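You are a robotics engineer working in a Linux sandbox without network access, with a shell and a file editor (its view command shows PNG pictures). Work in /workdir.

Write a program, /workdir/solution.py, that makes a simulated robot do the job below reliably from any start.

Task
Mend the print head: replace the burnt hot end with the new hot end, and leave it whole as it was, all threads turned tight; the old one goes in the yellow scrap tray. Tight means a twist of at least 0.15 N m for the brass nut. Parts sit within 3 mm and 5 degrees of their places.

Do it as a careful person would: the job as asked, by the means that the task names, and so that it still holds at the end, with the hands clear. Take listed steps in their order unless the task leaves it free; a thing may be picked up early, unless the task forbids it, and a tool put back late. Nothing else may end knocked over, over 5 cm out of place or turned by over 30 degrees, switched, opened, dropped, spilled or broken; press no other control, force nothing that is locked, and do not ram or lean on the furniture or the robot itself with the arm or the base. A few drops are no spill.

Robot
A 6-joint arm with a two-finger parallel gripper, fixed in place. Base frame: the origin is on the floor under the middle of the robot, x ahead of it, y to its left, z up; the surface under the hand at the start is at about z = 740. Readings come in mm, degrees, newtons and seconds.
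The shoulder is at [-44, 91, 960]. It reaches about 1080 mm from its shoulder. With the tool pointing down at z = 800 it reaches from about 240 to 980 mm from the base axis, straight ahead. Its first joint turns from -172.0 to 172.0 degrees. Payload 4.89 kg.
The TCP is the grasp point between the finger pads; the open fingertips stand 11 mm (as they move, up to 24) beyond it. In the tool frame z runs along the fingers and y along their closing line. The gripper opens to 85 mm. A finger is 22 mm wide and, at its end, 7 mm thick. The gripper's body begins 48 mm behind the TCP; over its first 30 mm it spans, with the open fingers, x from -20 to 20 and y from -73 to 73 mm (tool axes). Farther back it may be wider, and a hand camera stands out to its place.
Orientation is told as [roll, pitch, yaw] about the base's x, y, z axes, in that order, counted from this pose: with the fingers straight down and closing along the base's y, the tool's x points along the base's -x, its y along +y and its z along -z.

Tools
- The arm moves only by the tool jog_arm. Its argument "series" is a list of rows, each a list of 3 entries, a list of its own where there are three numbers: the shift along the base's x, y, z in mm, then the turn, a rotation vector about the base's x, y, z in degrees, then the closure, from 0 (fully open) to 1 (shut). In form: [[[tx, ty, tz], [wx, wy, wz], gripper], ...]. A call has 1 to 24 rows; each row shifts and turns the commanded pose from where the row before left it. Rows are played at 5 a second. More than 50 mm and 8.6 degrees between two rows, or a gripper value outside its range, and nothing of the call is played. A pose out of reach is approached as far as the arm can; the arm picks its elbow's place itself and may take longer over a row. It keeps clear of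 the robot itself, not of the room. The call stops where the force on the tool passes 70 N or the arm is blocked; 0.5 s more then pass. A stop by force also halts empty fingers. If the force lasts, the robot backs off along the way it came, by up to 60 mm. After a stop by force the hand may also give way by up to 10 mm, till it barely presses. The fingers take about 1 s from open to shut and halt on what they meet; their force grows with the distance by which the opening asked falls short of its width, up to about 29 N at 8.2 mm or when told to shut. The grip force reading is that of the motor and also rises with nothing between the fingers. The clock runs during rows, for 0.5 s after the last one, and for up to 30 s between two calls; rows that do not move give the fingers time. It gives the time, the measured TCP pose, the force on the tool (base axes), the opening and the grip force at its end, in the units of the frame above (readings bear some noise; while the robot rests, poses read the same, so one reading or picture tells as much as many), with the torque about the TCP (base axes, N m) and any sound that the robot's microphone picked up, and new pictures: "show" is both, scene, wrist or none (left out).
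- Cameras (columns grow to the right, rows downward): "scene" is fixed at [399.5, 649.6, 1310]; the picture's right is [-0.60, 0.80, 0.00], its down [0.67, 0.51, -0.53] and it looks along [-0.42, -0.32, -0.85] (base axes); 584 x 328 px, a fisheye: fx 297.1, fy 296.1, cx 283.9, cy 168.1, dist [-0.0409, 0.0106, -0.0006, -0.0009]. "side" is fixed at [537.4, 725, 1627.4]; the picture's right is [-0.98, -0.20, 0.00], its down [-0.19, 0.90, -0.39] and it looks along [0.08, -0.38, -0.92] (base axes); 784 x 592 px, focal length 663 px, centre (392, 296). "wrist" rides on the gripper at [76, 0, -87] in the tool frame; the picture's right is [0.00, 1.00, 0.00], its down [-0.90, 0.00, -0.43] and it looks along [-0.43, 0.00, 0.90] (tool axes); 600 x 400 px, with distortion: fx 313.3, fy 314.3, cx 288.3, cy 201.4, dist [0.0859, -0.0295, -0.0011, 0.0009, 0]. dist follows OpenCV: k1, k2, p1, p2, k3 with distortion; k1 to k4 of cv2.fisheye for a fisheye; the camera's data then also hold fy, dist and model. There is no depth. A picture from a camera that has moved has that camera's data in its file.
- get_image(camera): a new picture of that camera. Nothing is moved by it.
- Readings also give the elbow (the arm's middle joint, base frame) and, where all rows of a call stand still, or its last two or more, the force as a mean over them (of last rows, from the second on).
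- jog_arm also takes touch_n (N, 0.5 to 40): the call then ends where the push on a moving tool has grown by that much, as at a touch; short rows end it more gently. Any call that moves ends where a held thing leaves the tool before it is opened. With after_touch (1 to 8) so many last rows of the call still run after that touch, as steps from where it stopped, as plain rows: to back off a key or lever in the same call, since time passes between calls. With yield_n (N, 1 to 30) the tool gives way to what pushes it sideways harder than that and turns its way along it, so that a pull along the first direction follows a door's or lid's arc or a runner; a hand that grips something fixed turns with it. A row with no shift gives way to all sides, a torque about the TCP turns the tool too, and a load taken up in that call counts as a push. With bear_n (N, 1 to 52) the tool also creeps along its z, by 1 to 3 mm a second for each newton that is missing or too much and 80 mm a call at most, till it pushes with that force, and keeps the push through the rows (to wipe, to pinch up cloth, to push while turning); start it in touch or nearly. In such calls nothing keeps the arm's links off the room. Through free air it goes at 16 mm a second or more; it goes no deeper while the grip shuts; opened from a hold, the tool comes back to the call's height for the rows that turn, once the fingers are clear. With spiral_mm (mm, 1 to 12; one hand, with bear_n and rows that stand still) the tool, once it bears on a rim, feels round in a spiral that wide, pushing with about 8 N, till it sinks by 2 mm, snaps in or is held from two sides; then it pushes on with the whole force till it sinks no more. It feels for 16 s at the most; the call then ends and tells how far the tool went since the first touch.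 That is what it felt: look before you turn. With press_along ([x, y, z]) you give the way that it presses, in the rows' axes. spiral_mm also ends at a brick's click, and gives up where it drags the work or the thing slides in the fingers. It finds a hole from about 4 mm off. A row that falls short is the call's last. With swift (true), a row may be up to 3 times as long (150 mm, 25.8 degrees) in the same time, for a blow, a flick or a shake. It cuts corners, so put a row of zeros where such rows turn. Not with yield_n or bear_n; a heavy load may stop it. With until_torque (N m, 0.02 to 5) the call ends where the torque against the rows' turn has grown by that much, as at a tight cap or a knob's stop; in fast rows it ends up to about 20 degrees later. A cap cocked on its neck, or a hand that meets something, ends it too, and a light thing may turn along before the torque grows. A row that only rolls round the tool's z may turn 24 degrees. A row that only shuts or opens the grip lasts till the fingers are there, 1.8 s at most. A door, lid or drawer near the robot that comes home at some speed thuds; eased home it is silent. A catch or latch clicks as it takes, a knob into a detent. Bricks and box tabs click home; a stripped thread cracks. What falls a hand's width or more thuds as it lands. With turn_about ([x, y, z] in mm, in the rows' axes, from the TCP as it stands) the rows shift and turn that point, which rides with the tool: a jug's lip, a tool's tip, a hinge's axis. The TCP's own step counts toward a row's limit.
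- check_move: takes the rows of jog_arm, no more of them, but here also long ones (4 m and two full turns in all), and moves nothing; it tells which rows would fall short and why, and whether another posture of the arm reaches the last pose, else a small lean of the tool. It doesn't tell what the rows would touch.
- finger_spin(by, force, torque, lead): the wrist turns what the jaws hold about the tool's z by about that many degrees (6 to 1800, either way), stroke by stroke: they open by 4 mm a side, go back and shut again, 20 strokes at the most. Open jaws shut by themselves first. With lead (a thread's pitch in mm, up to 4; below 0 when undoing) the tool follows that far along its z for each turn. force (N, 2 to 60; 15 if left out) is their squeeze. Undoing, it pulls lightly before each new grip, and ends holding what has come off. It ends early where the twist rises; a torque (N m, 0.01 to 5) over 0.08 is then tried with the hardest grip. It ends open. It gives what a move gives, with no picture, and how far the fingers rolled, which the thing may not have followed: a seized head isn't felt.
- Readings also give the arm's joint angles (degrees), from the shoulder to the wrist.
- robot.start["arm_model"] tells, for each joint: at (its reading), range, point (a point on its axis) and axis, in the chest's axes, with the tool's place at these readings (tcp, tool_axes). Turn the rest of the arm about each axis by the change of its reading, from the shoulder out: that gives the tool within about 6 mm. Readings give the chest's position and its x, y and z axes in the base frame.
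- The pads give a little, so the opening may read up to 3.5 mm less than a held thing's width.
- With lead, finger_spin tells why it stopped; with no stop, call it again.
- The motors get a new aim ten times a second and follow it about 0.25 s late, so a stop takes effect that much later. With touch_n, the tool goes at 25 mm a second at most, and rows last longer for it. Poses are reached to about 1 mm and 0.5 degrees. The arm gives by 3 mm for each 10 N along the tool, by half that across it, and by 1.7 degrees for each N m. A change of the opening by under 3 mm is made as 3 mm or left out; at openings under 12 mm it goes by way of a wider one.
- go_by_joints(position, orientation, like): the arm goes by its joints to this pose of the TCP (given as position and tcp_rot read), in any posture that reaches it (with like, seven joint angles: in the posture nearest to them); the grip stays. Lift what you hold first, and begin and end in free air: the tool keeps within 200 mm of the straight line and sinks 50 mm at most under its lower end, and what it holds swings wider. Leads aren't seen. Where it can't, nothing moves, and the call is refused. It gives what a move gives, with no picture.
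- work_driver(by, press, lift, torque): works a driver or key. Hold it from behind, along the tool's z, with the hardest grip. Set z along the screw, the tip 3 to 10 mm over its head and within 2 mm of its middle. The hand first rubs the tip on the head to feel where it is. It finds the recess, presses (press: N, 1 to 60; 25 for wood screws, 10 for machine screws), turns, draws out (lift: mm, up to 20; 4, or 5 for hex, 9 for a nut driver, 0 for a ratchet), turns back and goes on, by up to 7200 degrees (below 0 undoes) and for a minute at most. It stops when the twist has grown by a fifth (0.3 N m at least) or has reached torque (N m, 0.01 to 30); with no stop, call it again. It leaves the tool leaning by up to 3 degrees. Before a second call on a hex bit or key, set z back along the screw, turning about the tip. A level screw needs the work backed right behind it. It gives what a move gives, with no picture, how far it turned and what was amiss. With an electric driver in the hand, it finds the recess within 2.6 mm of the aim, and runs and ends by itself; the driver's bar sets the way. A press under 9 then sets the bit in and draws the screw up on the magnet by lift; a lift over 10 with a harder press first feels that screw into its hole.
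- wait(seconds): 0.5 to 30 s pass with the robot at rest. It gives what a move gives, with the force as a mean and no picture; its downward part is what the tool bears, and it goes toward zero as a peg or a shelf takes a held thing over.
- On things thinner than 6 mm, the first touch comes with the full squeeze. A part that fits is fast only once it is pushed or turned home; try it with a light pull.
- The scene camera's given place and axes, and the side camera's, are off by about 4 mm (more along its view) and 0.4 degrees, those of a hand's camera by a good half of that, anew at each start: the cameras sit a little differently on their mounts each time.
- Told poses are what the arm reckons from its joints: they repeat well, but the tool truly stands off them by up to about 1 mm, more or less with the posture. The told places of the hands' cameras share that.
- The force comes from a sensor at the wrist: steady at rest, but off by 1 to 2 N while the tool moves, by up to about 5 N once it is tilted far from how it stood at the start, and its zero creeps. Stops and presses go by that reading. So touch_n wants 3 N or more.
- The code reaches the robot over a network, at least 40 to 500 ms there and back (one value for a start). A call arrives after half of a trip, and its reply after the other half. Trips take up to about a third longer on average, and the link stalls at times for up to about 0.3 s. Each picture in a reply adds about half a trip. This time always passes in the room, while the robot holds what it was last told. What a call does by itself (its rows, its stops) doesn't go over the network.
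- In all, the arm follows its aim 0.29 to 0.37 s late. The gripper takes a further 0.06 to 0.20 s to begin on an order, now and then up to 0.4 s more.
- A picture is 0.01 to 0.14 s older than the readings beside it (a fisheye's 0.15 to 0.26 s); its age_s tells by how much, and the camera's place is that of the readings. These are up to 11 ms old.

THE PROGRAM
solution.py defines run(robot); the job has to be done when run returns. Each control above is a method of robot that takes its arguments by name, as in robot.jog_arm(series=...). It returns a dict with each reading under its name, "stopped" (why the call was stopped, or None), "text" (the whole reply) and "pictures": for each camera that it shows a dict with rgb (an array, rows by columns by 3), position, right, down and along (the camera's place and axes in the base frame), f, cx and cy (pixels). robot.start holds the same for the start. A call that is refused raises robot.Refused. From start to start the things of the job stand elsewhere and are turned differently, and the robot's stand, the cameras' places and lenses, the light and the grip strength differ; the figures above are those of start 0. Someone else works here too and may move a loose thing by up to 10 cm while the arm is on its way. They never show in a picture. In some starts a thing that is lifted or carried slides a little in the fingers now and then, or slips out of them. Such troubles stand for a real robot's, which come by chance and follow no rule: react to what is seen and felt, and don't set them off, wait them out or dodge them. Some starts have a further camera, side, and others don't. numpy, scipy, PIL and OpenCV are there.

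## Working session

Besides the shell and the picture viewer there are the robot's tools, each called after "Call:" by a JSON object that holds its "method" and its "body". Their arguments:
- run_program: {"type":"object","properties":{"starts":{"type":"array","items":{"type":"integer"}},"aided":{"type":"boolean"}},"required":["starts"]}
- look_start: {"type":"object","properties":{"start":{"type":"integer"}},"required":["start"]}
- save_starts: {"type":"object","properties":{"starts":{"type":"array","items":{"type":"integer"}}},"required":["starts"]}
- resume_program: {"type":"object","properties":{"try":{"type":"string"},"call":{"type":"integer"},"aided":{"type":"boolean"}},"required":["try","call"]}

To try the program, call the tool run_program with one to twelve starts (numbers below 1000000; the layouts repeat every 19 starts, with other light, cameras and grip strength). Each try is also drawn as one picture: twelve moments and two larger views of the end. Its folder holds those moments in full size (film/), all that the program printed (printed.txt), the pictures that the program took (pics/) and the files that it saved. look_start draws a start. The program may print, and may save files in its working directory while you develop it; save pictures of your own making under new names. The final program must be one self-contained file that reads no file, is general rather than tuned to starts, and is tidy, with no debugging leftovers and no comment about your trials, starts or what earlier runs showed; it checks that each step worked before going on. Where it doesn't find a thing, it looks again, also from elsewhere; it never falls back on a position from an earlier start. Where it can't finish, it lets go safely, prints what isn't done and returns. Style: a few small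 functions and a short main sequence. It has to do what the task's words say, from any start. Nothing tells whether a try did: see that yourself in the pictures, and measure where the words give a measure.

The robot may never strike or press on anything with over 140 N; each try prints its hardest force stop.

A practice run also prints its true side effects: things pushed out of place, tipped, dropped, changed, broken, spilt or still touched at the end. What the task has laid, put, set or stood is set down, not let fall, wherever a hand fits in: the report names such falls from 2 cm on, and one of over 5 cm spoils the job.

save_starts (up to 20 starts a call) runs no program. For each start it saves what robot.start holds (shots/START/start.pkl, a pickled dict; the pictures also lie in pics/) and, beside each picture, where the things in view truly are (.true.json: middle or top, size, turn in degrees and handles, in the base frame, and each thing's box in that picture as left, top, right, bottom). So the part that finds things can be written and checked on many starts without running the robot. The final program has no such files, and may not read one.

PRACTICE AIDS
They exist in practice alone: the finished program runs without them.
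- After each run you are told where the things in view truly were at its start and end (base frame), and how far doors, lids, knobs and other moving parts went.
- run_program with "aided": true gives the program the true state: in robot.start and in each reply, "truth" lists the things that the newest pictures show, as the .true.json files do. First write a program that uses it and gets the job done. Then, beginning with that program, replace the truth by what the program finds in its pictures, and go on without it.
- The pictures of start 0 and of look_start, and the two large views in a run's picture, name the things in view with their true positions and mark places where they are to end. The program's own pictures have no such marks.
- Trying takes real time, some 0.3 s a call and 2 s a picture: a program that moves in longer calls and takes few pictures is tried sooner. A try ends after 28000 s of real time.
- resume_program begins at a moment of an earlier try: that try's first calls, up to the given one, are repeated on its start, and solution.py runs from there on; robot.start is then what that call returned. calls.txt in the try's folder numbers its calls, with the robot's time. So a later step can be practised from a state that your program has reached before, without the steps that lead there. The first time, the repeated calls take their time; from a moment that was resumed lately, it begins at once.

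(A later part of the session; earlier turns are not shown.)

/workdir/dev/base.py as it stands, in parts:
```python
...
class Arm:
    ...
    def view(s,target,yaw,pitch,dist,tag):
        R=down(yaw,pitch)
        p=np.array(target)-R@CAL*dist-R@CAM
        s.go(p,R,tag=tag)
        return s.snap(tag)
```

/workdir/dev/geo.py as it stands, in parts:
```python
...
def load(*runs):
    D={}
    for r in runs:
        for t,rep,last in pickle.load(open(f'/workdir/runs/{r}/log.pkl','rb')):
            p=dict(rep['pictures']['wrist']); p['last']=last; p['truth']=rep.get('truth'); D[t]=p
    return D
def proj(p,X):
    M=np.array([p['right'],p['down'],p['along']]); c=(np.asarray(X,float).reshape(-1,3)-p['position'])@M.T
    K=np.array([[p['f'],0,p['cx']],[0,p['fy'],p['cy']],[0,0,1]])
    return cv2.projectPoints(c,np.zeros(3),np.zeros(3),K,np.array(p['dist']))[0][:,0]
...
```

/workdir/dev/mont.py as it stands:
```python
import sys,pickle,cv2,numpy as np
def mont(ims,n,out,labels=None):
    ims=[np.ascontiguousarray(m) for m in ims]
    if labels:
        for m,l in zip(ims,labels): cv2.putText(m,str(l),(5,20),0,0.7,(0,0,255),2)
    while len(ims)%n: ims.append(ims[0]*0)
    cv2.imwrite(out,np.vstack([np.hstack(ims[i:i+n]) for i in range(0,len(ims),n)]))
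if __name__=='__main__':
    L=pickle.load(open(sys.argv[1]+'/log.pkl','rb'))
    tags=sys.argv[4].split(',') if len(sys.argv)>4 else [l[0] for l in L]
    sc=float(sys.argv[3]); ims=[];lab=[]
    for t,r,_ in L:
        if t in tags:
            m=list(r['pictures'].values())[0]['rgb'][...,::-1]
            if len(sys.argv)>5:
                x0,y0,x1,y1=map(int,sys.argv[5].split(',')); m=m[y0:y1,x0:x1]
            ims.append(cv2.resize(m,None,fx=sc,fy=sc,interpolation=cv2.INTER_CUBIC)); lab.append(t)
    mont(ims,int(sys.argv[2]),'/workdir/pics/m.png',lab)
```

View /workdir/pics/m1.png

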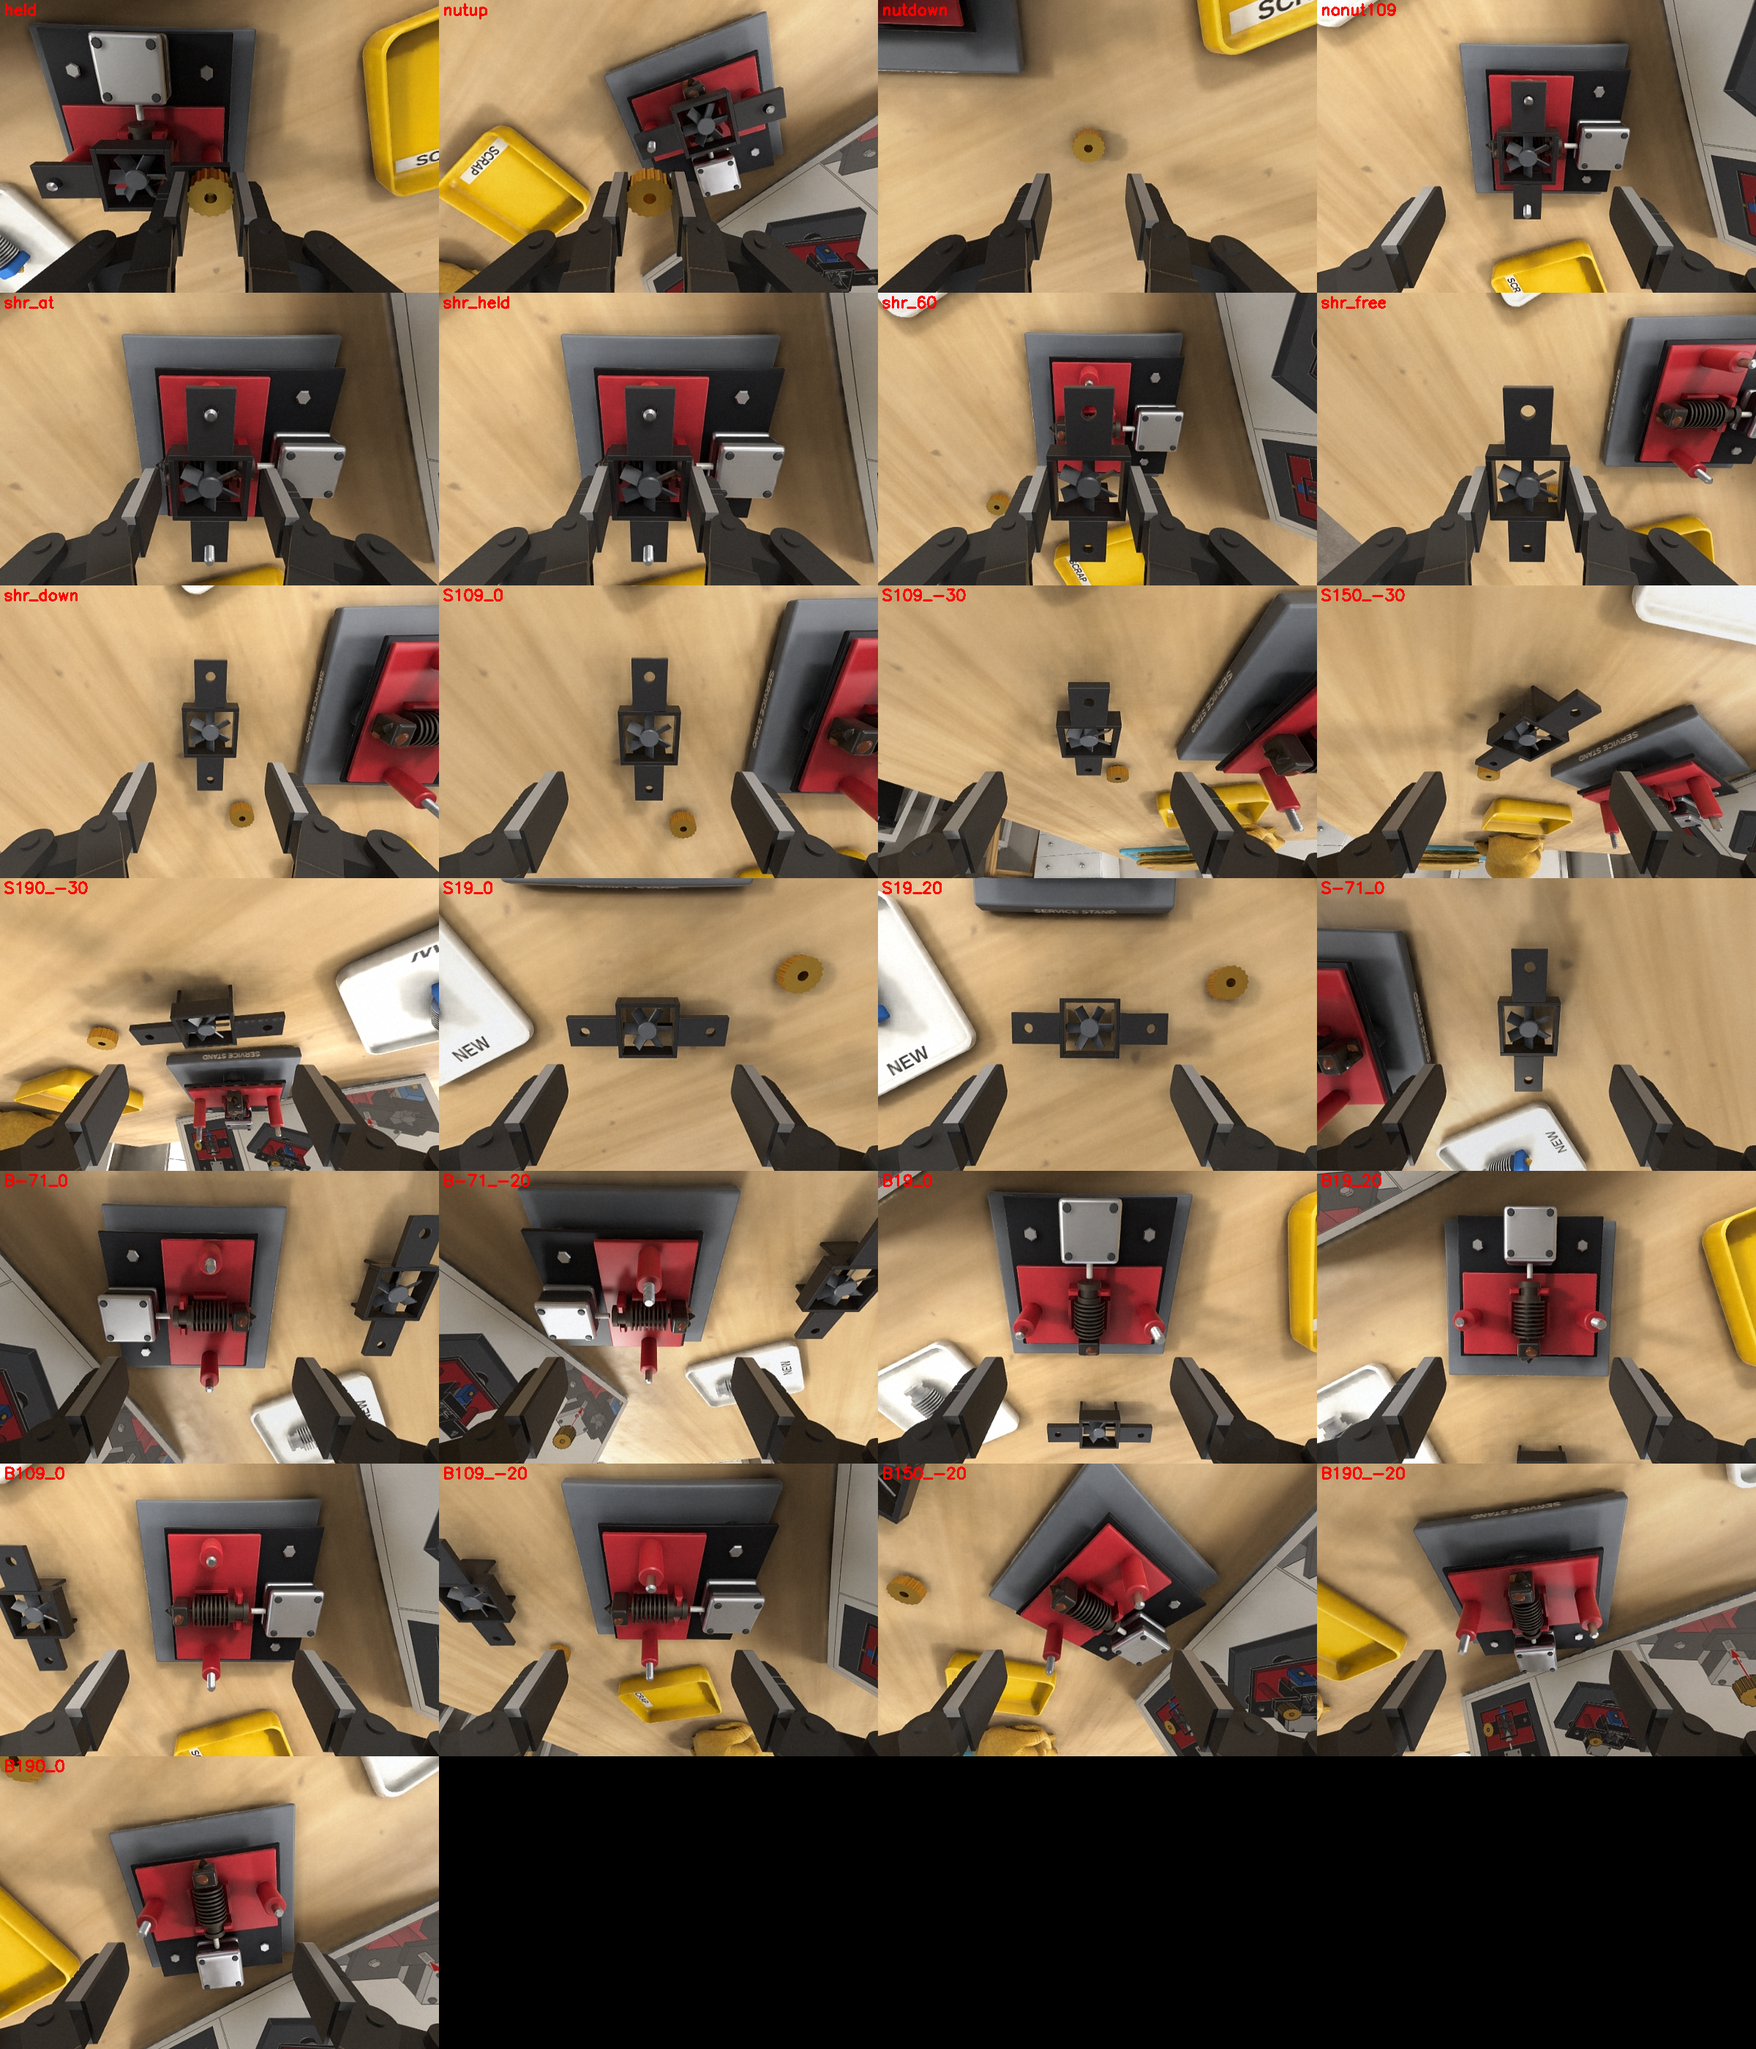

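View /workdir/pics/m2.png

```text
read_image /workdir/pics/m2.png failed: ret.returncode=1, ret.stderr=b'convert: the picture is 2400x4400 pixels; each side may be at most 4096\n'
```

```bash
cd /workdir; cat > /tmp/b.py <<'E'
import sys; sys.path.insert(0,'/workdir/dev')
from geo import *
D=load('003_start0','004_start0','005_start0','006_start0')
tags='b_at b_held b_80 b_free b_down E19_0 E109_0 E150_-20 n_at n_held n_up n_over2 n_in N19_0 N109_0 nut_above nut_held nut_over2'.split()
mont([D[t]['rgb'][:,100:500,::-1] for t in tags],5,'/workdir/pics/m2.png',tags)
E
python3 /tmp/b.py
```

```text
(no output)
```

View /workdir/pics/m2.png

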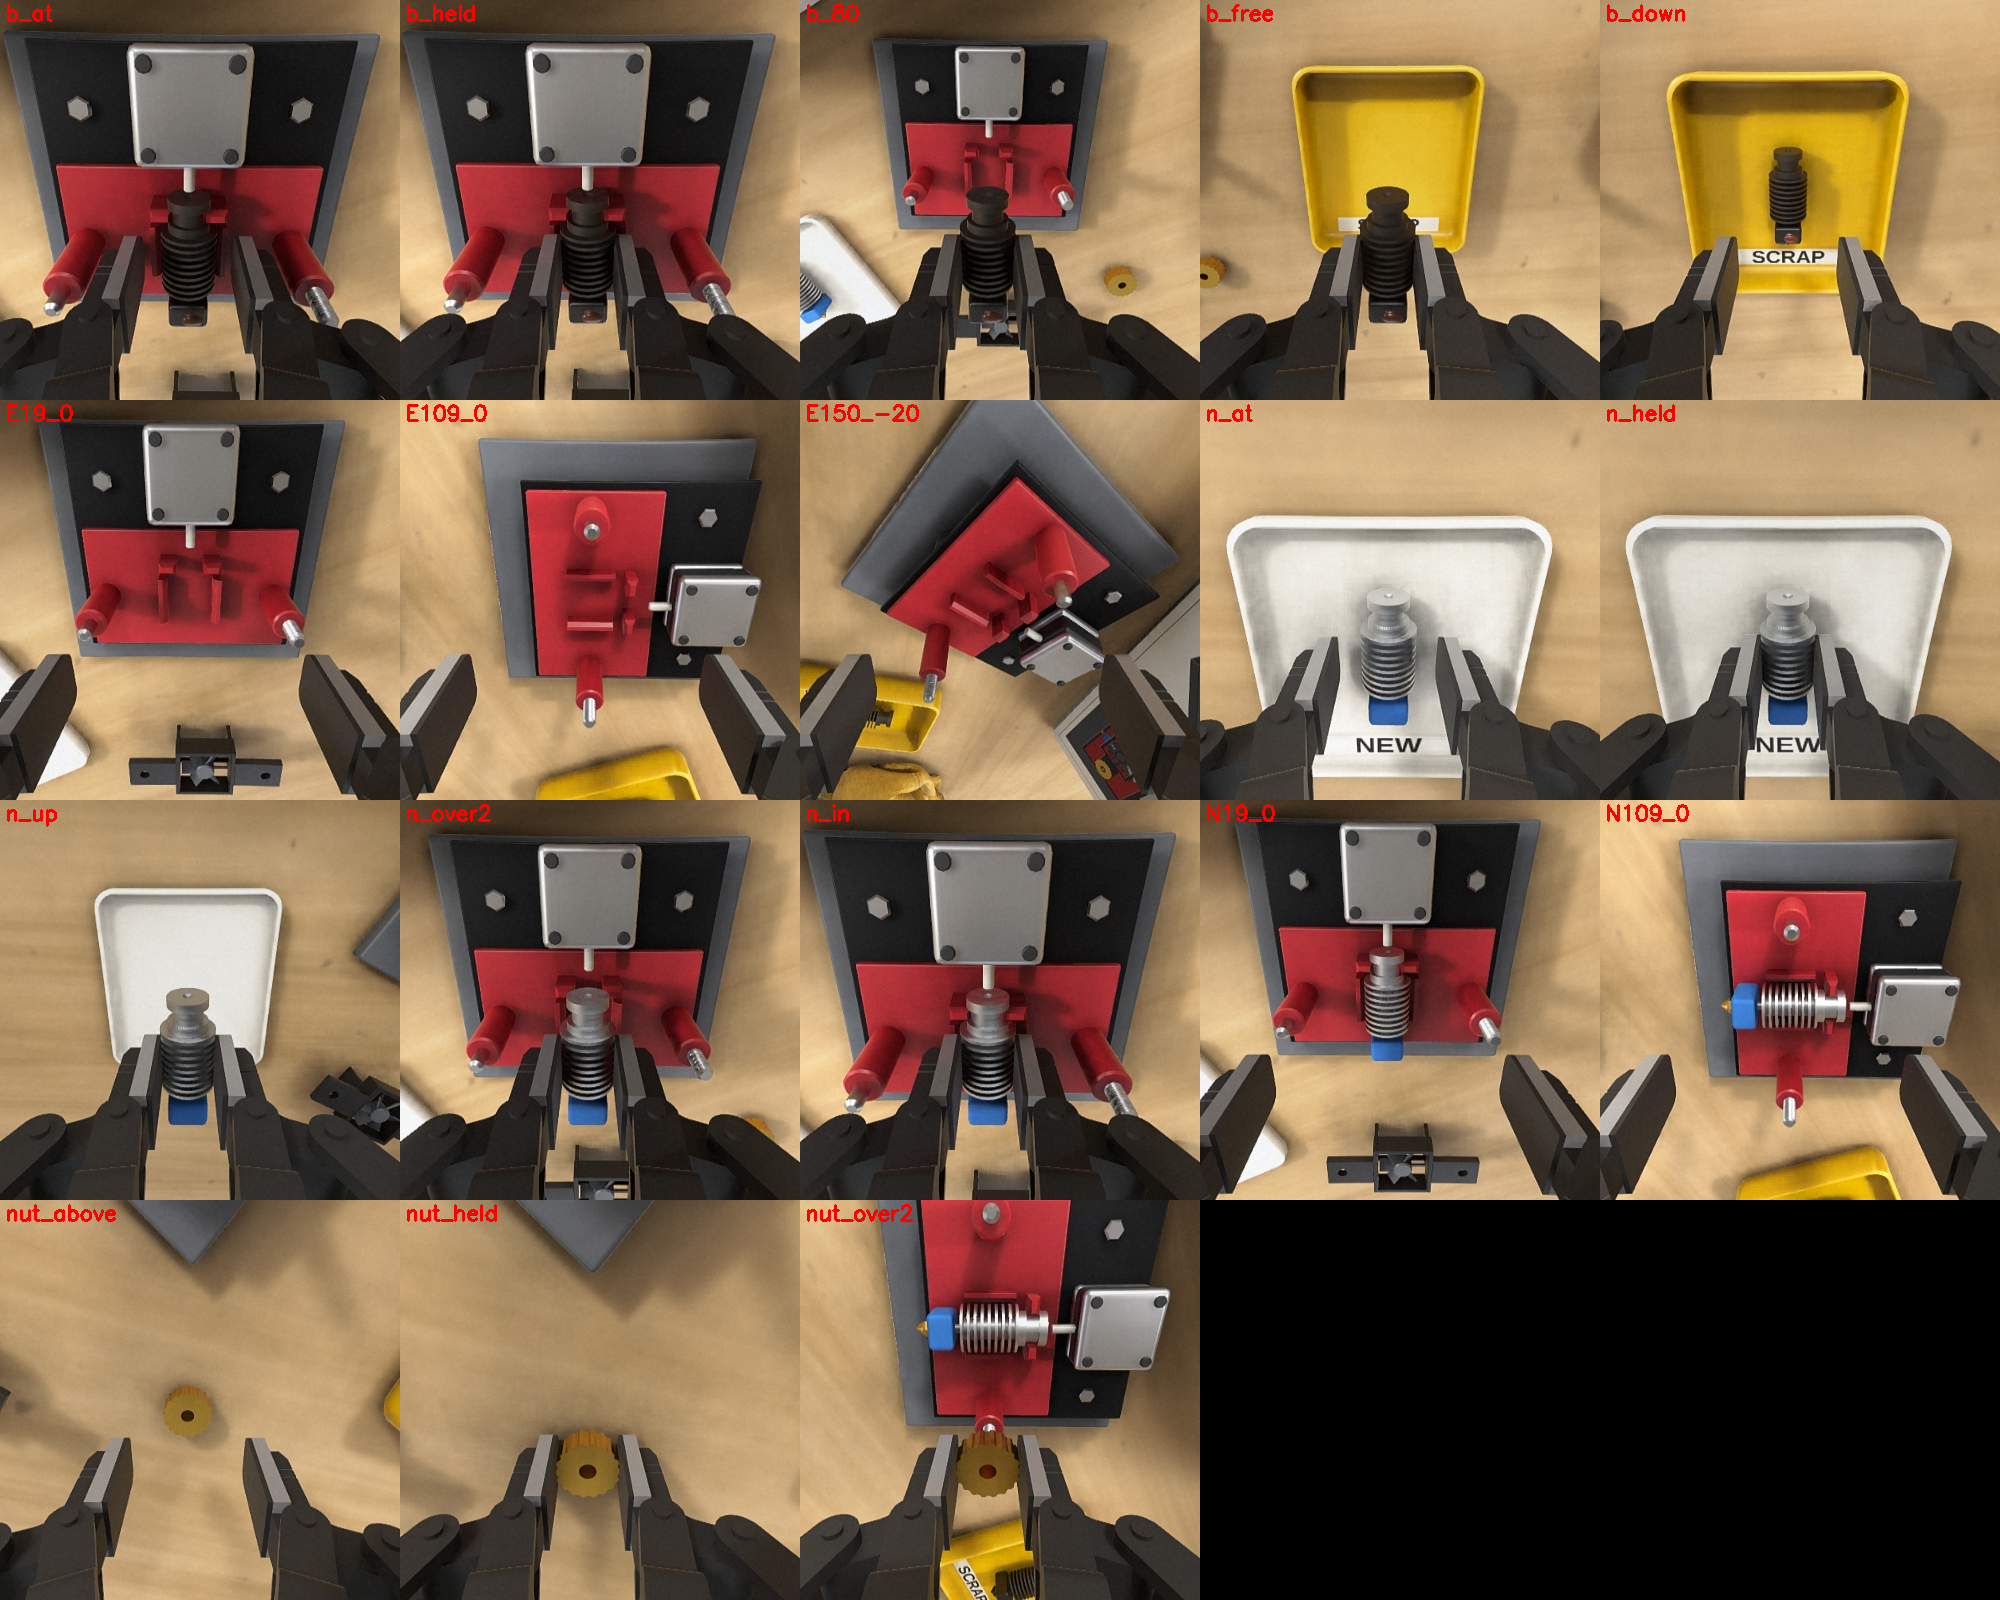

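```bash
mkdir -p /workdir/dev/src; cd /workdir/dev; cat > core.py <<'E'
import cv2
import numpy as np
from scipy.spatial import ConvexHull
from scipy.spatial.transform import Rotation

COLOURS = {
    "wood": (205, 170, 120), "stand": (95, 100, 105), "black": (25, 25, 27), "red": (170, 35, 45),
    "steel": (160, 158, 155), "shroud": (50, 48, 46), "brass": (160, 120, 30), "blue": (35, 85, 170),
    "burnt": (42, 36, 30), "white": (225, 223, 215), "yellow": (215, 175, 15), "fins": (105, 104, 102),
    "bore": (60, 40, 15), "hub": (85, 88, 92), "finger": (50, 48, 45),
}
NAMES = list(COLOURS)
WOOD, FINGER = NAMES.index("wood"), NAMES.index("finger")


def tone(rgb):
    r, g, b = np.moveaxis(np.log(np.asarray(rgb, np.float32) + 20), -1, 0)
    return np.stack([(r + g + b) / 5, r - g, (r + g) / 2 - b], -1)


TONES = tone(list(COLOURS.values()))


def pose(position=(0, 0, 0), yaw=0.0, pitch=0.0, roll=0.0):
    matrix = np.eye(4)
    matrix[:3, :3] = Rotation.from_euler("xyz", [roll, pitch, yaw], degrees=True).as_matrix()
    matrix[:3, 3] = position
    return matrix


def nudge(step):
    return pose(step[:3], step[5], step[4], step[3])


def apply(matrix, points):
    return np.asarray(points, float) @ matrix[:3, :3].T + matrix[:3, 3]


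def unit(vectors):
    return vectors / (np.linalg.norm(vectors, axis=-1, keepdims=True) + 1e-9)


def heading(matrix):
    return np.degrees(np.arctan2(-matrix[0, 1], matrix[1, 1]))


def box(xs, ys, zs, corner=0.0):
    if not corner:
        return [(x, y, z) for x in xs for y in ys for z in zs]
    return [point for x in (xs[0] + corner, xs[1] - corner) for y in (ys[0] + corner, ys[1] - corner)
            for point in post(x, y, corner, zs, 12)]


def post(x, y, radius, zs, sides=16):
    return [(x + radius * np.cos(a), y + radius * np.sin(a), z)
            for a in np.arange(sides) * 2 * np.pi / sides for z in zs]


def rod(xs, radius, z=0.0):
    return [(x, y, z + h) for y, h, x in post(0, 0, radius, xs)]


class Shape:
    """A rigid thing made of convex solids, each with a colour."""

    def __init__(self, *solids):
        self.colours = np.array([NAMES.index(colour) for colour, _ in solids])
        self.corners = np.vstack([points for _, points in solids])
        self.planes, ends, faces, owners, self.index = [], [], [], [], []
        base = 0
        for number, (_, points) in enumerate(solids):
            hull = ConvexHull(points)
            self.planes.append(np.unique(hull.equations.round(5), axis=0).astype(np.float32))
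            for i, k in np.ndindex(hull.neighbors.shape):
                j = hull.neighbors[i, k]
                if i < j and hull.equations[i, :3] @ hull.equations[j, :3] < 0.9999:
                    ends.append(hull.points[np.delete(hull.simplices[i], k)])
                    self.index.append(base + np.delete(hull.simplices[i], k))
                    faces.append(hull.equations[[i, j]])
                    owners.append(number)
            base += len(points)
        self.ends, self.faces, self.owners = np.array(ends), np.array(faces), np.array(owners)
        self.index = np.array(self.index)

    def outline(self, eye, spacing):
        """Points on the solids' contours as seen from eye, their outward directions and colours."""
        facing = self.faces @ np.append(eye, 1) > 0
        edges = np.flatnonzero(facing[:, 0] != facing[:, 1])
        along = self.ends[edges, 1] - self.ends[edges, 0]
        lengths = np.linalg.norm(along, axis=1)
        marks = np.arange(spacing / 2, lengths.sum(), spacing)
        which = np.searchsorted(lengths.cumsum(), marks)
        back = (lengths.cumsum()[which] - marks) / lengths[which]
        points = self.ends[edges[which], 1] - along[which] * back[:, None]
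        outward = unit(np.cross(along[which], points - eye))
        outward *= np.sign((outward * self.faces[edges[which], :, :3].sum(1)).sum(1))[:, None]
        self.tag = edges[which], back
        return points, outward, self.colours[self.owners[edges[which]]]


def cast(eye, rays, scene):
    """Depth (in ray lengths) and colour of what each ray meets first in a list of (shape, pose)."""
    depth, colour = np.full(len(rays), np.inf), np.full(len(rays), WOOD)
    for shape, place in scene:
        start = ((eye - place[:3, 3]) @ place[:3, :3]).astype(np.float32)
        ways = (rays @ place[:3, :3]).astype(np.float32).T
        for planes, paint in zip(shape.planes, shape.colours):
            slope = planes[:, :3] @ ways + 1e-9
            reach = -(planes[:, :3] @ start + planes[:, 3])[:, None] / slope
            enter = np.where(slope < 0, reach, 0).max(0)
            hit = (enter < np.where(slope > 0, reach, np.inf).min(0)) & (enter < depth) & (enter > 0)
            depth[hit], colour[hit] = enter[hit], paint
    return depth, colour


def tip_length(width):
    """How far the fingertips stand beyond the TCP."""
    return float(np.interp(width, [0, 12, 25, 35, 42, 59, 72, 85], [23.7, 24.1, 23.7, 23, 22, 19.1, 15.5, 10.6]))


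def fingers(width):
    half, tip = width / 2, tip_length(width)
    solids = []
    for side in (-1, 1):
        solids.append(("finger", box((-11.5, 11.5), (side * (half - 0.5), side * (half + 8)), (tip - 40, tip + 0.5))))
        solids.append(("finger", box((-9, 9), (side * (half + 2), side * (half + 12)), (tip - 20, tip - 8))
                       + box((-15, 15), (side * (half - 1), side * (half + 24)), (tip - 62, tip - 42))))
        solids.append(("finger", box((-19, 19), (side * (half - 2), side * (half + 32)), (tip - 52, tip - 44))
                       + box((-19, 19), (side * 6, side * 68), (-80, -60))))
    return Shape(*solids)


def tool_pose(reading):
    roll, pitch, yaw = reading["tcp_rot"]
    return pose(reading["position"], yaw, pitch, roll) @ np.diag([-1.0, 1, -1, 1])


class View:
    """A picture of the wrist camera with its geometry."""

    def __init__(self, picture, reading, mount=np.eye(4)):
        self.rgb = picture["rgb"]
        self.tones = tone(cv2.GaussianBlur(self.rgb.astype(np.float32), (0, 0), 0.7))
        self.lens = np.array([[picture["f"], 0, picture["cx"]], [0, picture["fy"], picture["cy"]], [0, 0, 1]])
        self.dist = np.array(picture["dist"], float)
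        self.camera = np.eye(4)
        self.camera[:3] = np.transpose([picture[key] for key in ("right", "down", "along", "position")])
        self.camera = self.camera @ mount
        self.tool = tool_pose(reading)
        self.hand = (fingers(reading["width"]), self.tool)

    @property
    def eye(self):
        return self.camera[:3, 3]

    def project(self, points, shift=np.eye(4)):
        local = apply(np.linalg.inv(self.camera @ shift), points)
        x, y = np.moveaxis(np.clip(local[..., :2] / np.maximum(local[..., 2:], 1), -1.4, 1.4), -1, 0)
        k1, k2, p1, p2, k3 = self.dist
        rr = x * x + y * y
        gain = 1 + rr * (k1 + rr * (k2 + rr * k3))
        bent = np.stack([x * gain + 2 * p1 * x * y + p2 * (rr + 2 * x * x),
                         y * gain + 2 * p2 * x * y + p1 * (rr + 2 * y * y)], -1)
        return bent * self.lens.diagonal()[:2] + self.lens[:2, 2]

    def rays(self, pixels):
        flat = cv2.undistortPoints(np.reshape(pixels, (-1, 1, 2)).astype(float), self.lens, self.dist)[:, 0]
        return np.column_stack([flat, np.ones(len(flat))]) @ self.camera[:3, :3].T

    def on_level(self, pixels, z):
        rays = self.rays(pixels)
        return self.eye + rays * (z - self.eye[2]) / np.minimum(rays[:, 2:], -1e-3)

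    def inside(self, pixels, margin=2):
        return ((pixels >= margin) & (pixels < np.array(self.rgb.shape[1::-1]) - 1 - margin)).all(-1)

    def sample(self, pixels):
        return cv2.remap(self.tones, pixels.astype(np.float32), None, cv2.INTER_LINEAR, borderMode=cv2.BORDER_REPLICATE)


def edges_of(view, shape, place, scene, reach):
    """The visible contour points of a shape, and how well each spot across them fits the expected colour step."""
    eye = apply(np.linalg.inv(place), view.eye)
    pixel = np.linalg.norm(eye) / view.lens[0, 0]
    points, outward, colour = shape.outline(eye, 3 * pixel)
    inner, outer = (apply(place, points + side * 1.5 * pixel * outward) for side in (-1, 1))
    depth, seen = cast(view.eye, np.vstack([inner, outer]) - view.eye, [(shape, place), view.hand] + scene)
    (depth_in, depth_out), (seen_in, seen_out) = np.split(depth, 2), np.split(seen, 2)
    step = TONES[seen_out] - TONES[seen_in]
    size = np.linalg.norm(step, axis=1)
    centre = view.project(apply(place, points))
    keep = ((seen_in == colour) & (depth_in > 0.95) & (depth_out > 0.995) & (seen_out != FINGER)
            & (size > 0.3) & view.inside(centre))
    normal = unit(view.project(outer) - view.project(inner))[keep]
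    if keep.sum() < 8:
        return None
    offsets = np.arange(-reach - 1, reach + 1.1, 0.5)
    line = view.sample(centre[keep, None] + offsets[:, None] * normal[:, None])
    rise = ((line[:, 4:] - line[:, :-4]) * unit(step[keep])[:, None]).sum(-1)
    shape.tag = shape.tag[0][keep], shape.tag[1][keep]
    return points[keep], normal, np.clip(rise / size[keep, None], 0, None)
E
cat > model.py <<'E'
from core import *
G=dict(sx0=-80,sx1=55,sy=72.5,sz=13,bx0=-75,bx1=33.5,by=55,bz=33,bz0=29,rx0=-33,rx1=31.5,ry=52,rz=36,
 mx0=-75,mx1=-40,my=17.5,mz=58,mz0=52,scx=-57.5,scd=13,scr=2.7,scz=59,hx=-53,hy=40,hr=3.8,hz=36,tx=-29,tr=2,py=43,pr=7,pz=68,pinr=3,pinz=75.5,stz=81,
 f=21,fi=18.5,fz0=22,fz=33,wx=11,wy=54,wz0=29,lx=12.5,ly0=16,ly1=18,hubr=6,hubz=31,
 nr=12.3,nh=14,nb=3,
 h0=-26,h1=-22,h2=-16,h3=-12,h4=14,hr0=8,hr1=6,hr2=11.1,k0=16.5,k1=28.5,ky=8,kz0=-11,kz1=11,ky2=8,
 tl=65,tw=57.5,tc=14,th=25,wh=12,seat=47,sseat=39,nseat=72,twall=4)
def build(G):
    g=type('g',(),G)
    S={}
    S['head']=[("stand",box((g.sx0,g.sx1),(-g.sy,g.sy),(0,g.sz))),
      ("black",box((g.bx0,g.bx1),(-g.by,g.by),(g.bz0,g.bz))),
      ("red",box((g.rx0,g.rx1),(-g.ry,g.ry),(g.bz,g.rz))),
      ("black",box((g.mx0,g.mx1),(-g.my,g.my),(g.bz,g.mz0),3)),
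      ("steel",box((g.mx0,g.mx1),(-g.my,g.my),(g.mz0,g.mz),3)),
      *[("shroud",post(g.scx+x,y,g.scr,(g.mz,g.scz),8)) for x in (-g.scd,g.scd) for y in (-g.scd,g.scd)],
      *[("steel",post(g.hx,y,g.hr,(g.bz,g.hz),8)) for y in (-g.hy,g.hy)],
      ("white",rod((g.mx1,g.tx),g.tr,g.seat)),
      *[("red",post(0,y,g.pr,(g.rz,g.pz))) for y in (-g.py,g.py)],
      ("steel",post(0,-g.py,g.pinr,(g.pz,g.pinz),8)),("steel",post(0,g.py,g.pinr,(g.pz,g.stz),8))]
    S['shroud']=[*[("shroud",s) for k in (-1,1) for s in (
        box((-g.f,g.f),(k*g.fi,k*g.f),(g.fz0,g.fz)),box((k*g.fi,k*g.f),(-g.f,g.f),(g.fz0,g.fz)),
        box((-g.wx,g.wx),(k*g.f,k*g.wy),(g.wz0,g.fz)),box((-g.lx,g.lx),(k*g.ly0,k*g.ly1),(0,g.fz0)))],
        ("hub",box((-g.fi,g.fi),(-g.fi,g.fi),(g.fz0,g.fz0+4)))]
    S['nut']=[("brass",post(0,0,g.nr,(0,g.nh),20)),("bore",post(0,0,g.nb,(g.nh-0.1,g.nh+0.05),12))]
    for n,c in (('new',('steel','fins','blue')),('burnt',('burnt',)*3)):
        S[n]=[(c[0],rod((g.h0,g.h1),g.hr0)),(c[0],rod((g.h1,g.h2),g.hr1)),(c[0],rod((g.h2,g.h3),g.hr0)),(c[1],rod((g.h3,g.h4),g.hr2)),
          (c[2],box((g.k0,g.k1),(-g.ky2,g.ky),(g.kz0,g.kz1)))]
    S['scrap']=[("yellow",box((-g.tl,g.tl),(-g.tw,g.tw),(0,g.th),g.tc))]
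    S['tray']=[("white",box((-g.tl,g.tl),(-g.tw,g.tw),(0,4),g.tc))]
    return S
def shapes(G): return {k:Shape(*v) for k,v in build(G).items()}
E
cat > show.py <<'E'
from geo import load,mont
from model import *
def overlay(v,scene,scale=2,crop=None,hand=True):
    m=cv2.resize((255*(v.rgb[...,::-1]/255.)**0.7).astype(np.uint8),None,fx=scale,fy=scale,interpolation=cv2.INTER_CUBIC)
    def dot(uv,c):
        for u in (uv+0.5)*scale-0.5: cv2.circle(m,(int(u[0]*16),int(u[1]*16)),10,c,-1,cv2.LINE_AA,4)
    for i,(s,p) in enumerate(scene):
        e=edges_of(v,s,p,scene[:i]+scene[i+1:],2)
        if e is None: continue
        uv=v.project(apply(p,e[0])); good=e[2][:,2:-2].max(1)>0.2
        dot(uv[good],(0,255,0)); dot(uv[~good],(255,0,255))
    if hand:
        s,p=v.hand; pts,_,_=s.outline(apply(np.linalg.inv(p),v.eye),2); dot(v.project(apply(p,pts)),(255,255,0))
    if crop: m=m[crop[1]*scale:crop[3]*scale,crop[0]*scale:crop[2]*scale]
    return m
if __name__=='__main__':
    D=load('002_start0','003_start0','004_start0','005_start0'); S=shapes(G)
    H=pose((575,334.5,740),18.7)
    full=[(S['head'],H),(S['shroud'],H@pose((0,0,39))),(S['nut'],H@pose((0,43,72))),(S['burnt'],H@pose((0,0,47)))]
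    ims=[]
    for t,sc in (('y109',full),('held',full),('N109_0',[full[0],(S['new'],H@pose((0,0,47)))]),('S19_0',[(S['shroud'],pose((705,390.7,740),19))])):
        ims.append(overlay(View(D[t],D[t]['last']),sc,2,(50,0,550,400)))
    mont(ims,2,'/workdir/pics/m.png')
E
python3 show.py
```

```text
(no output)
```

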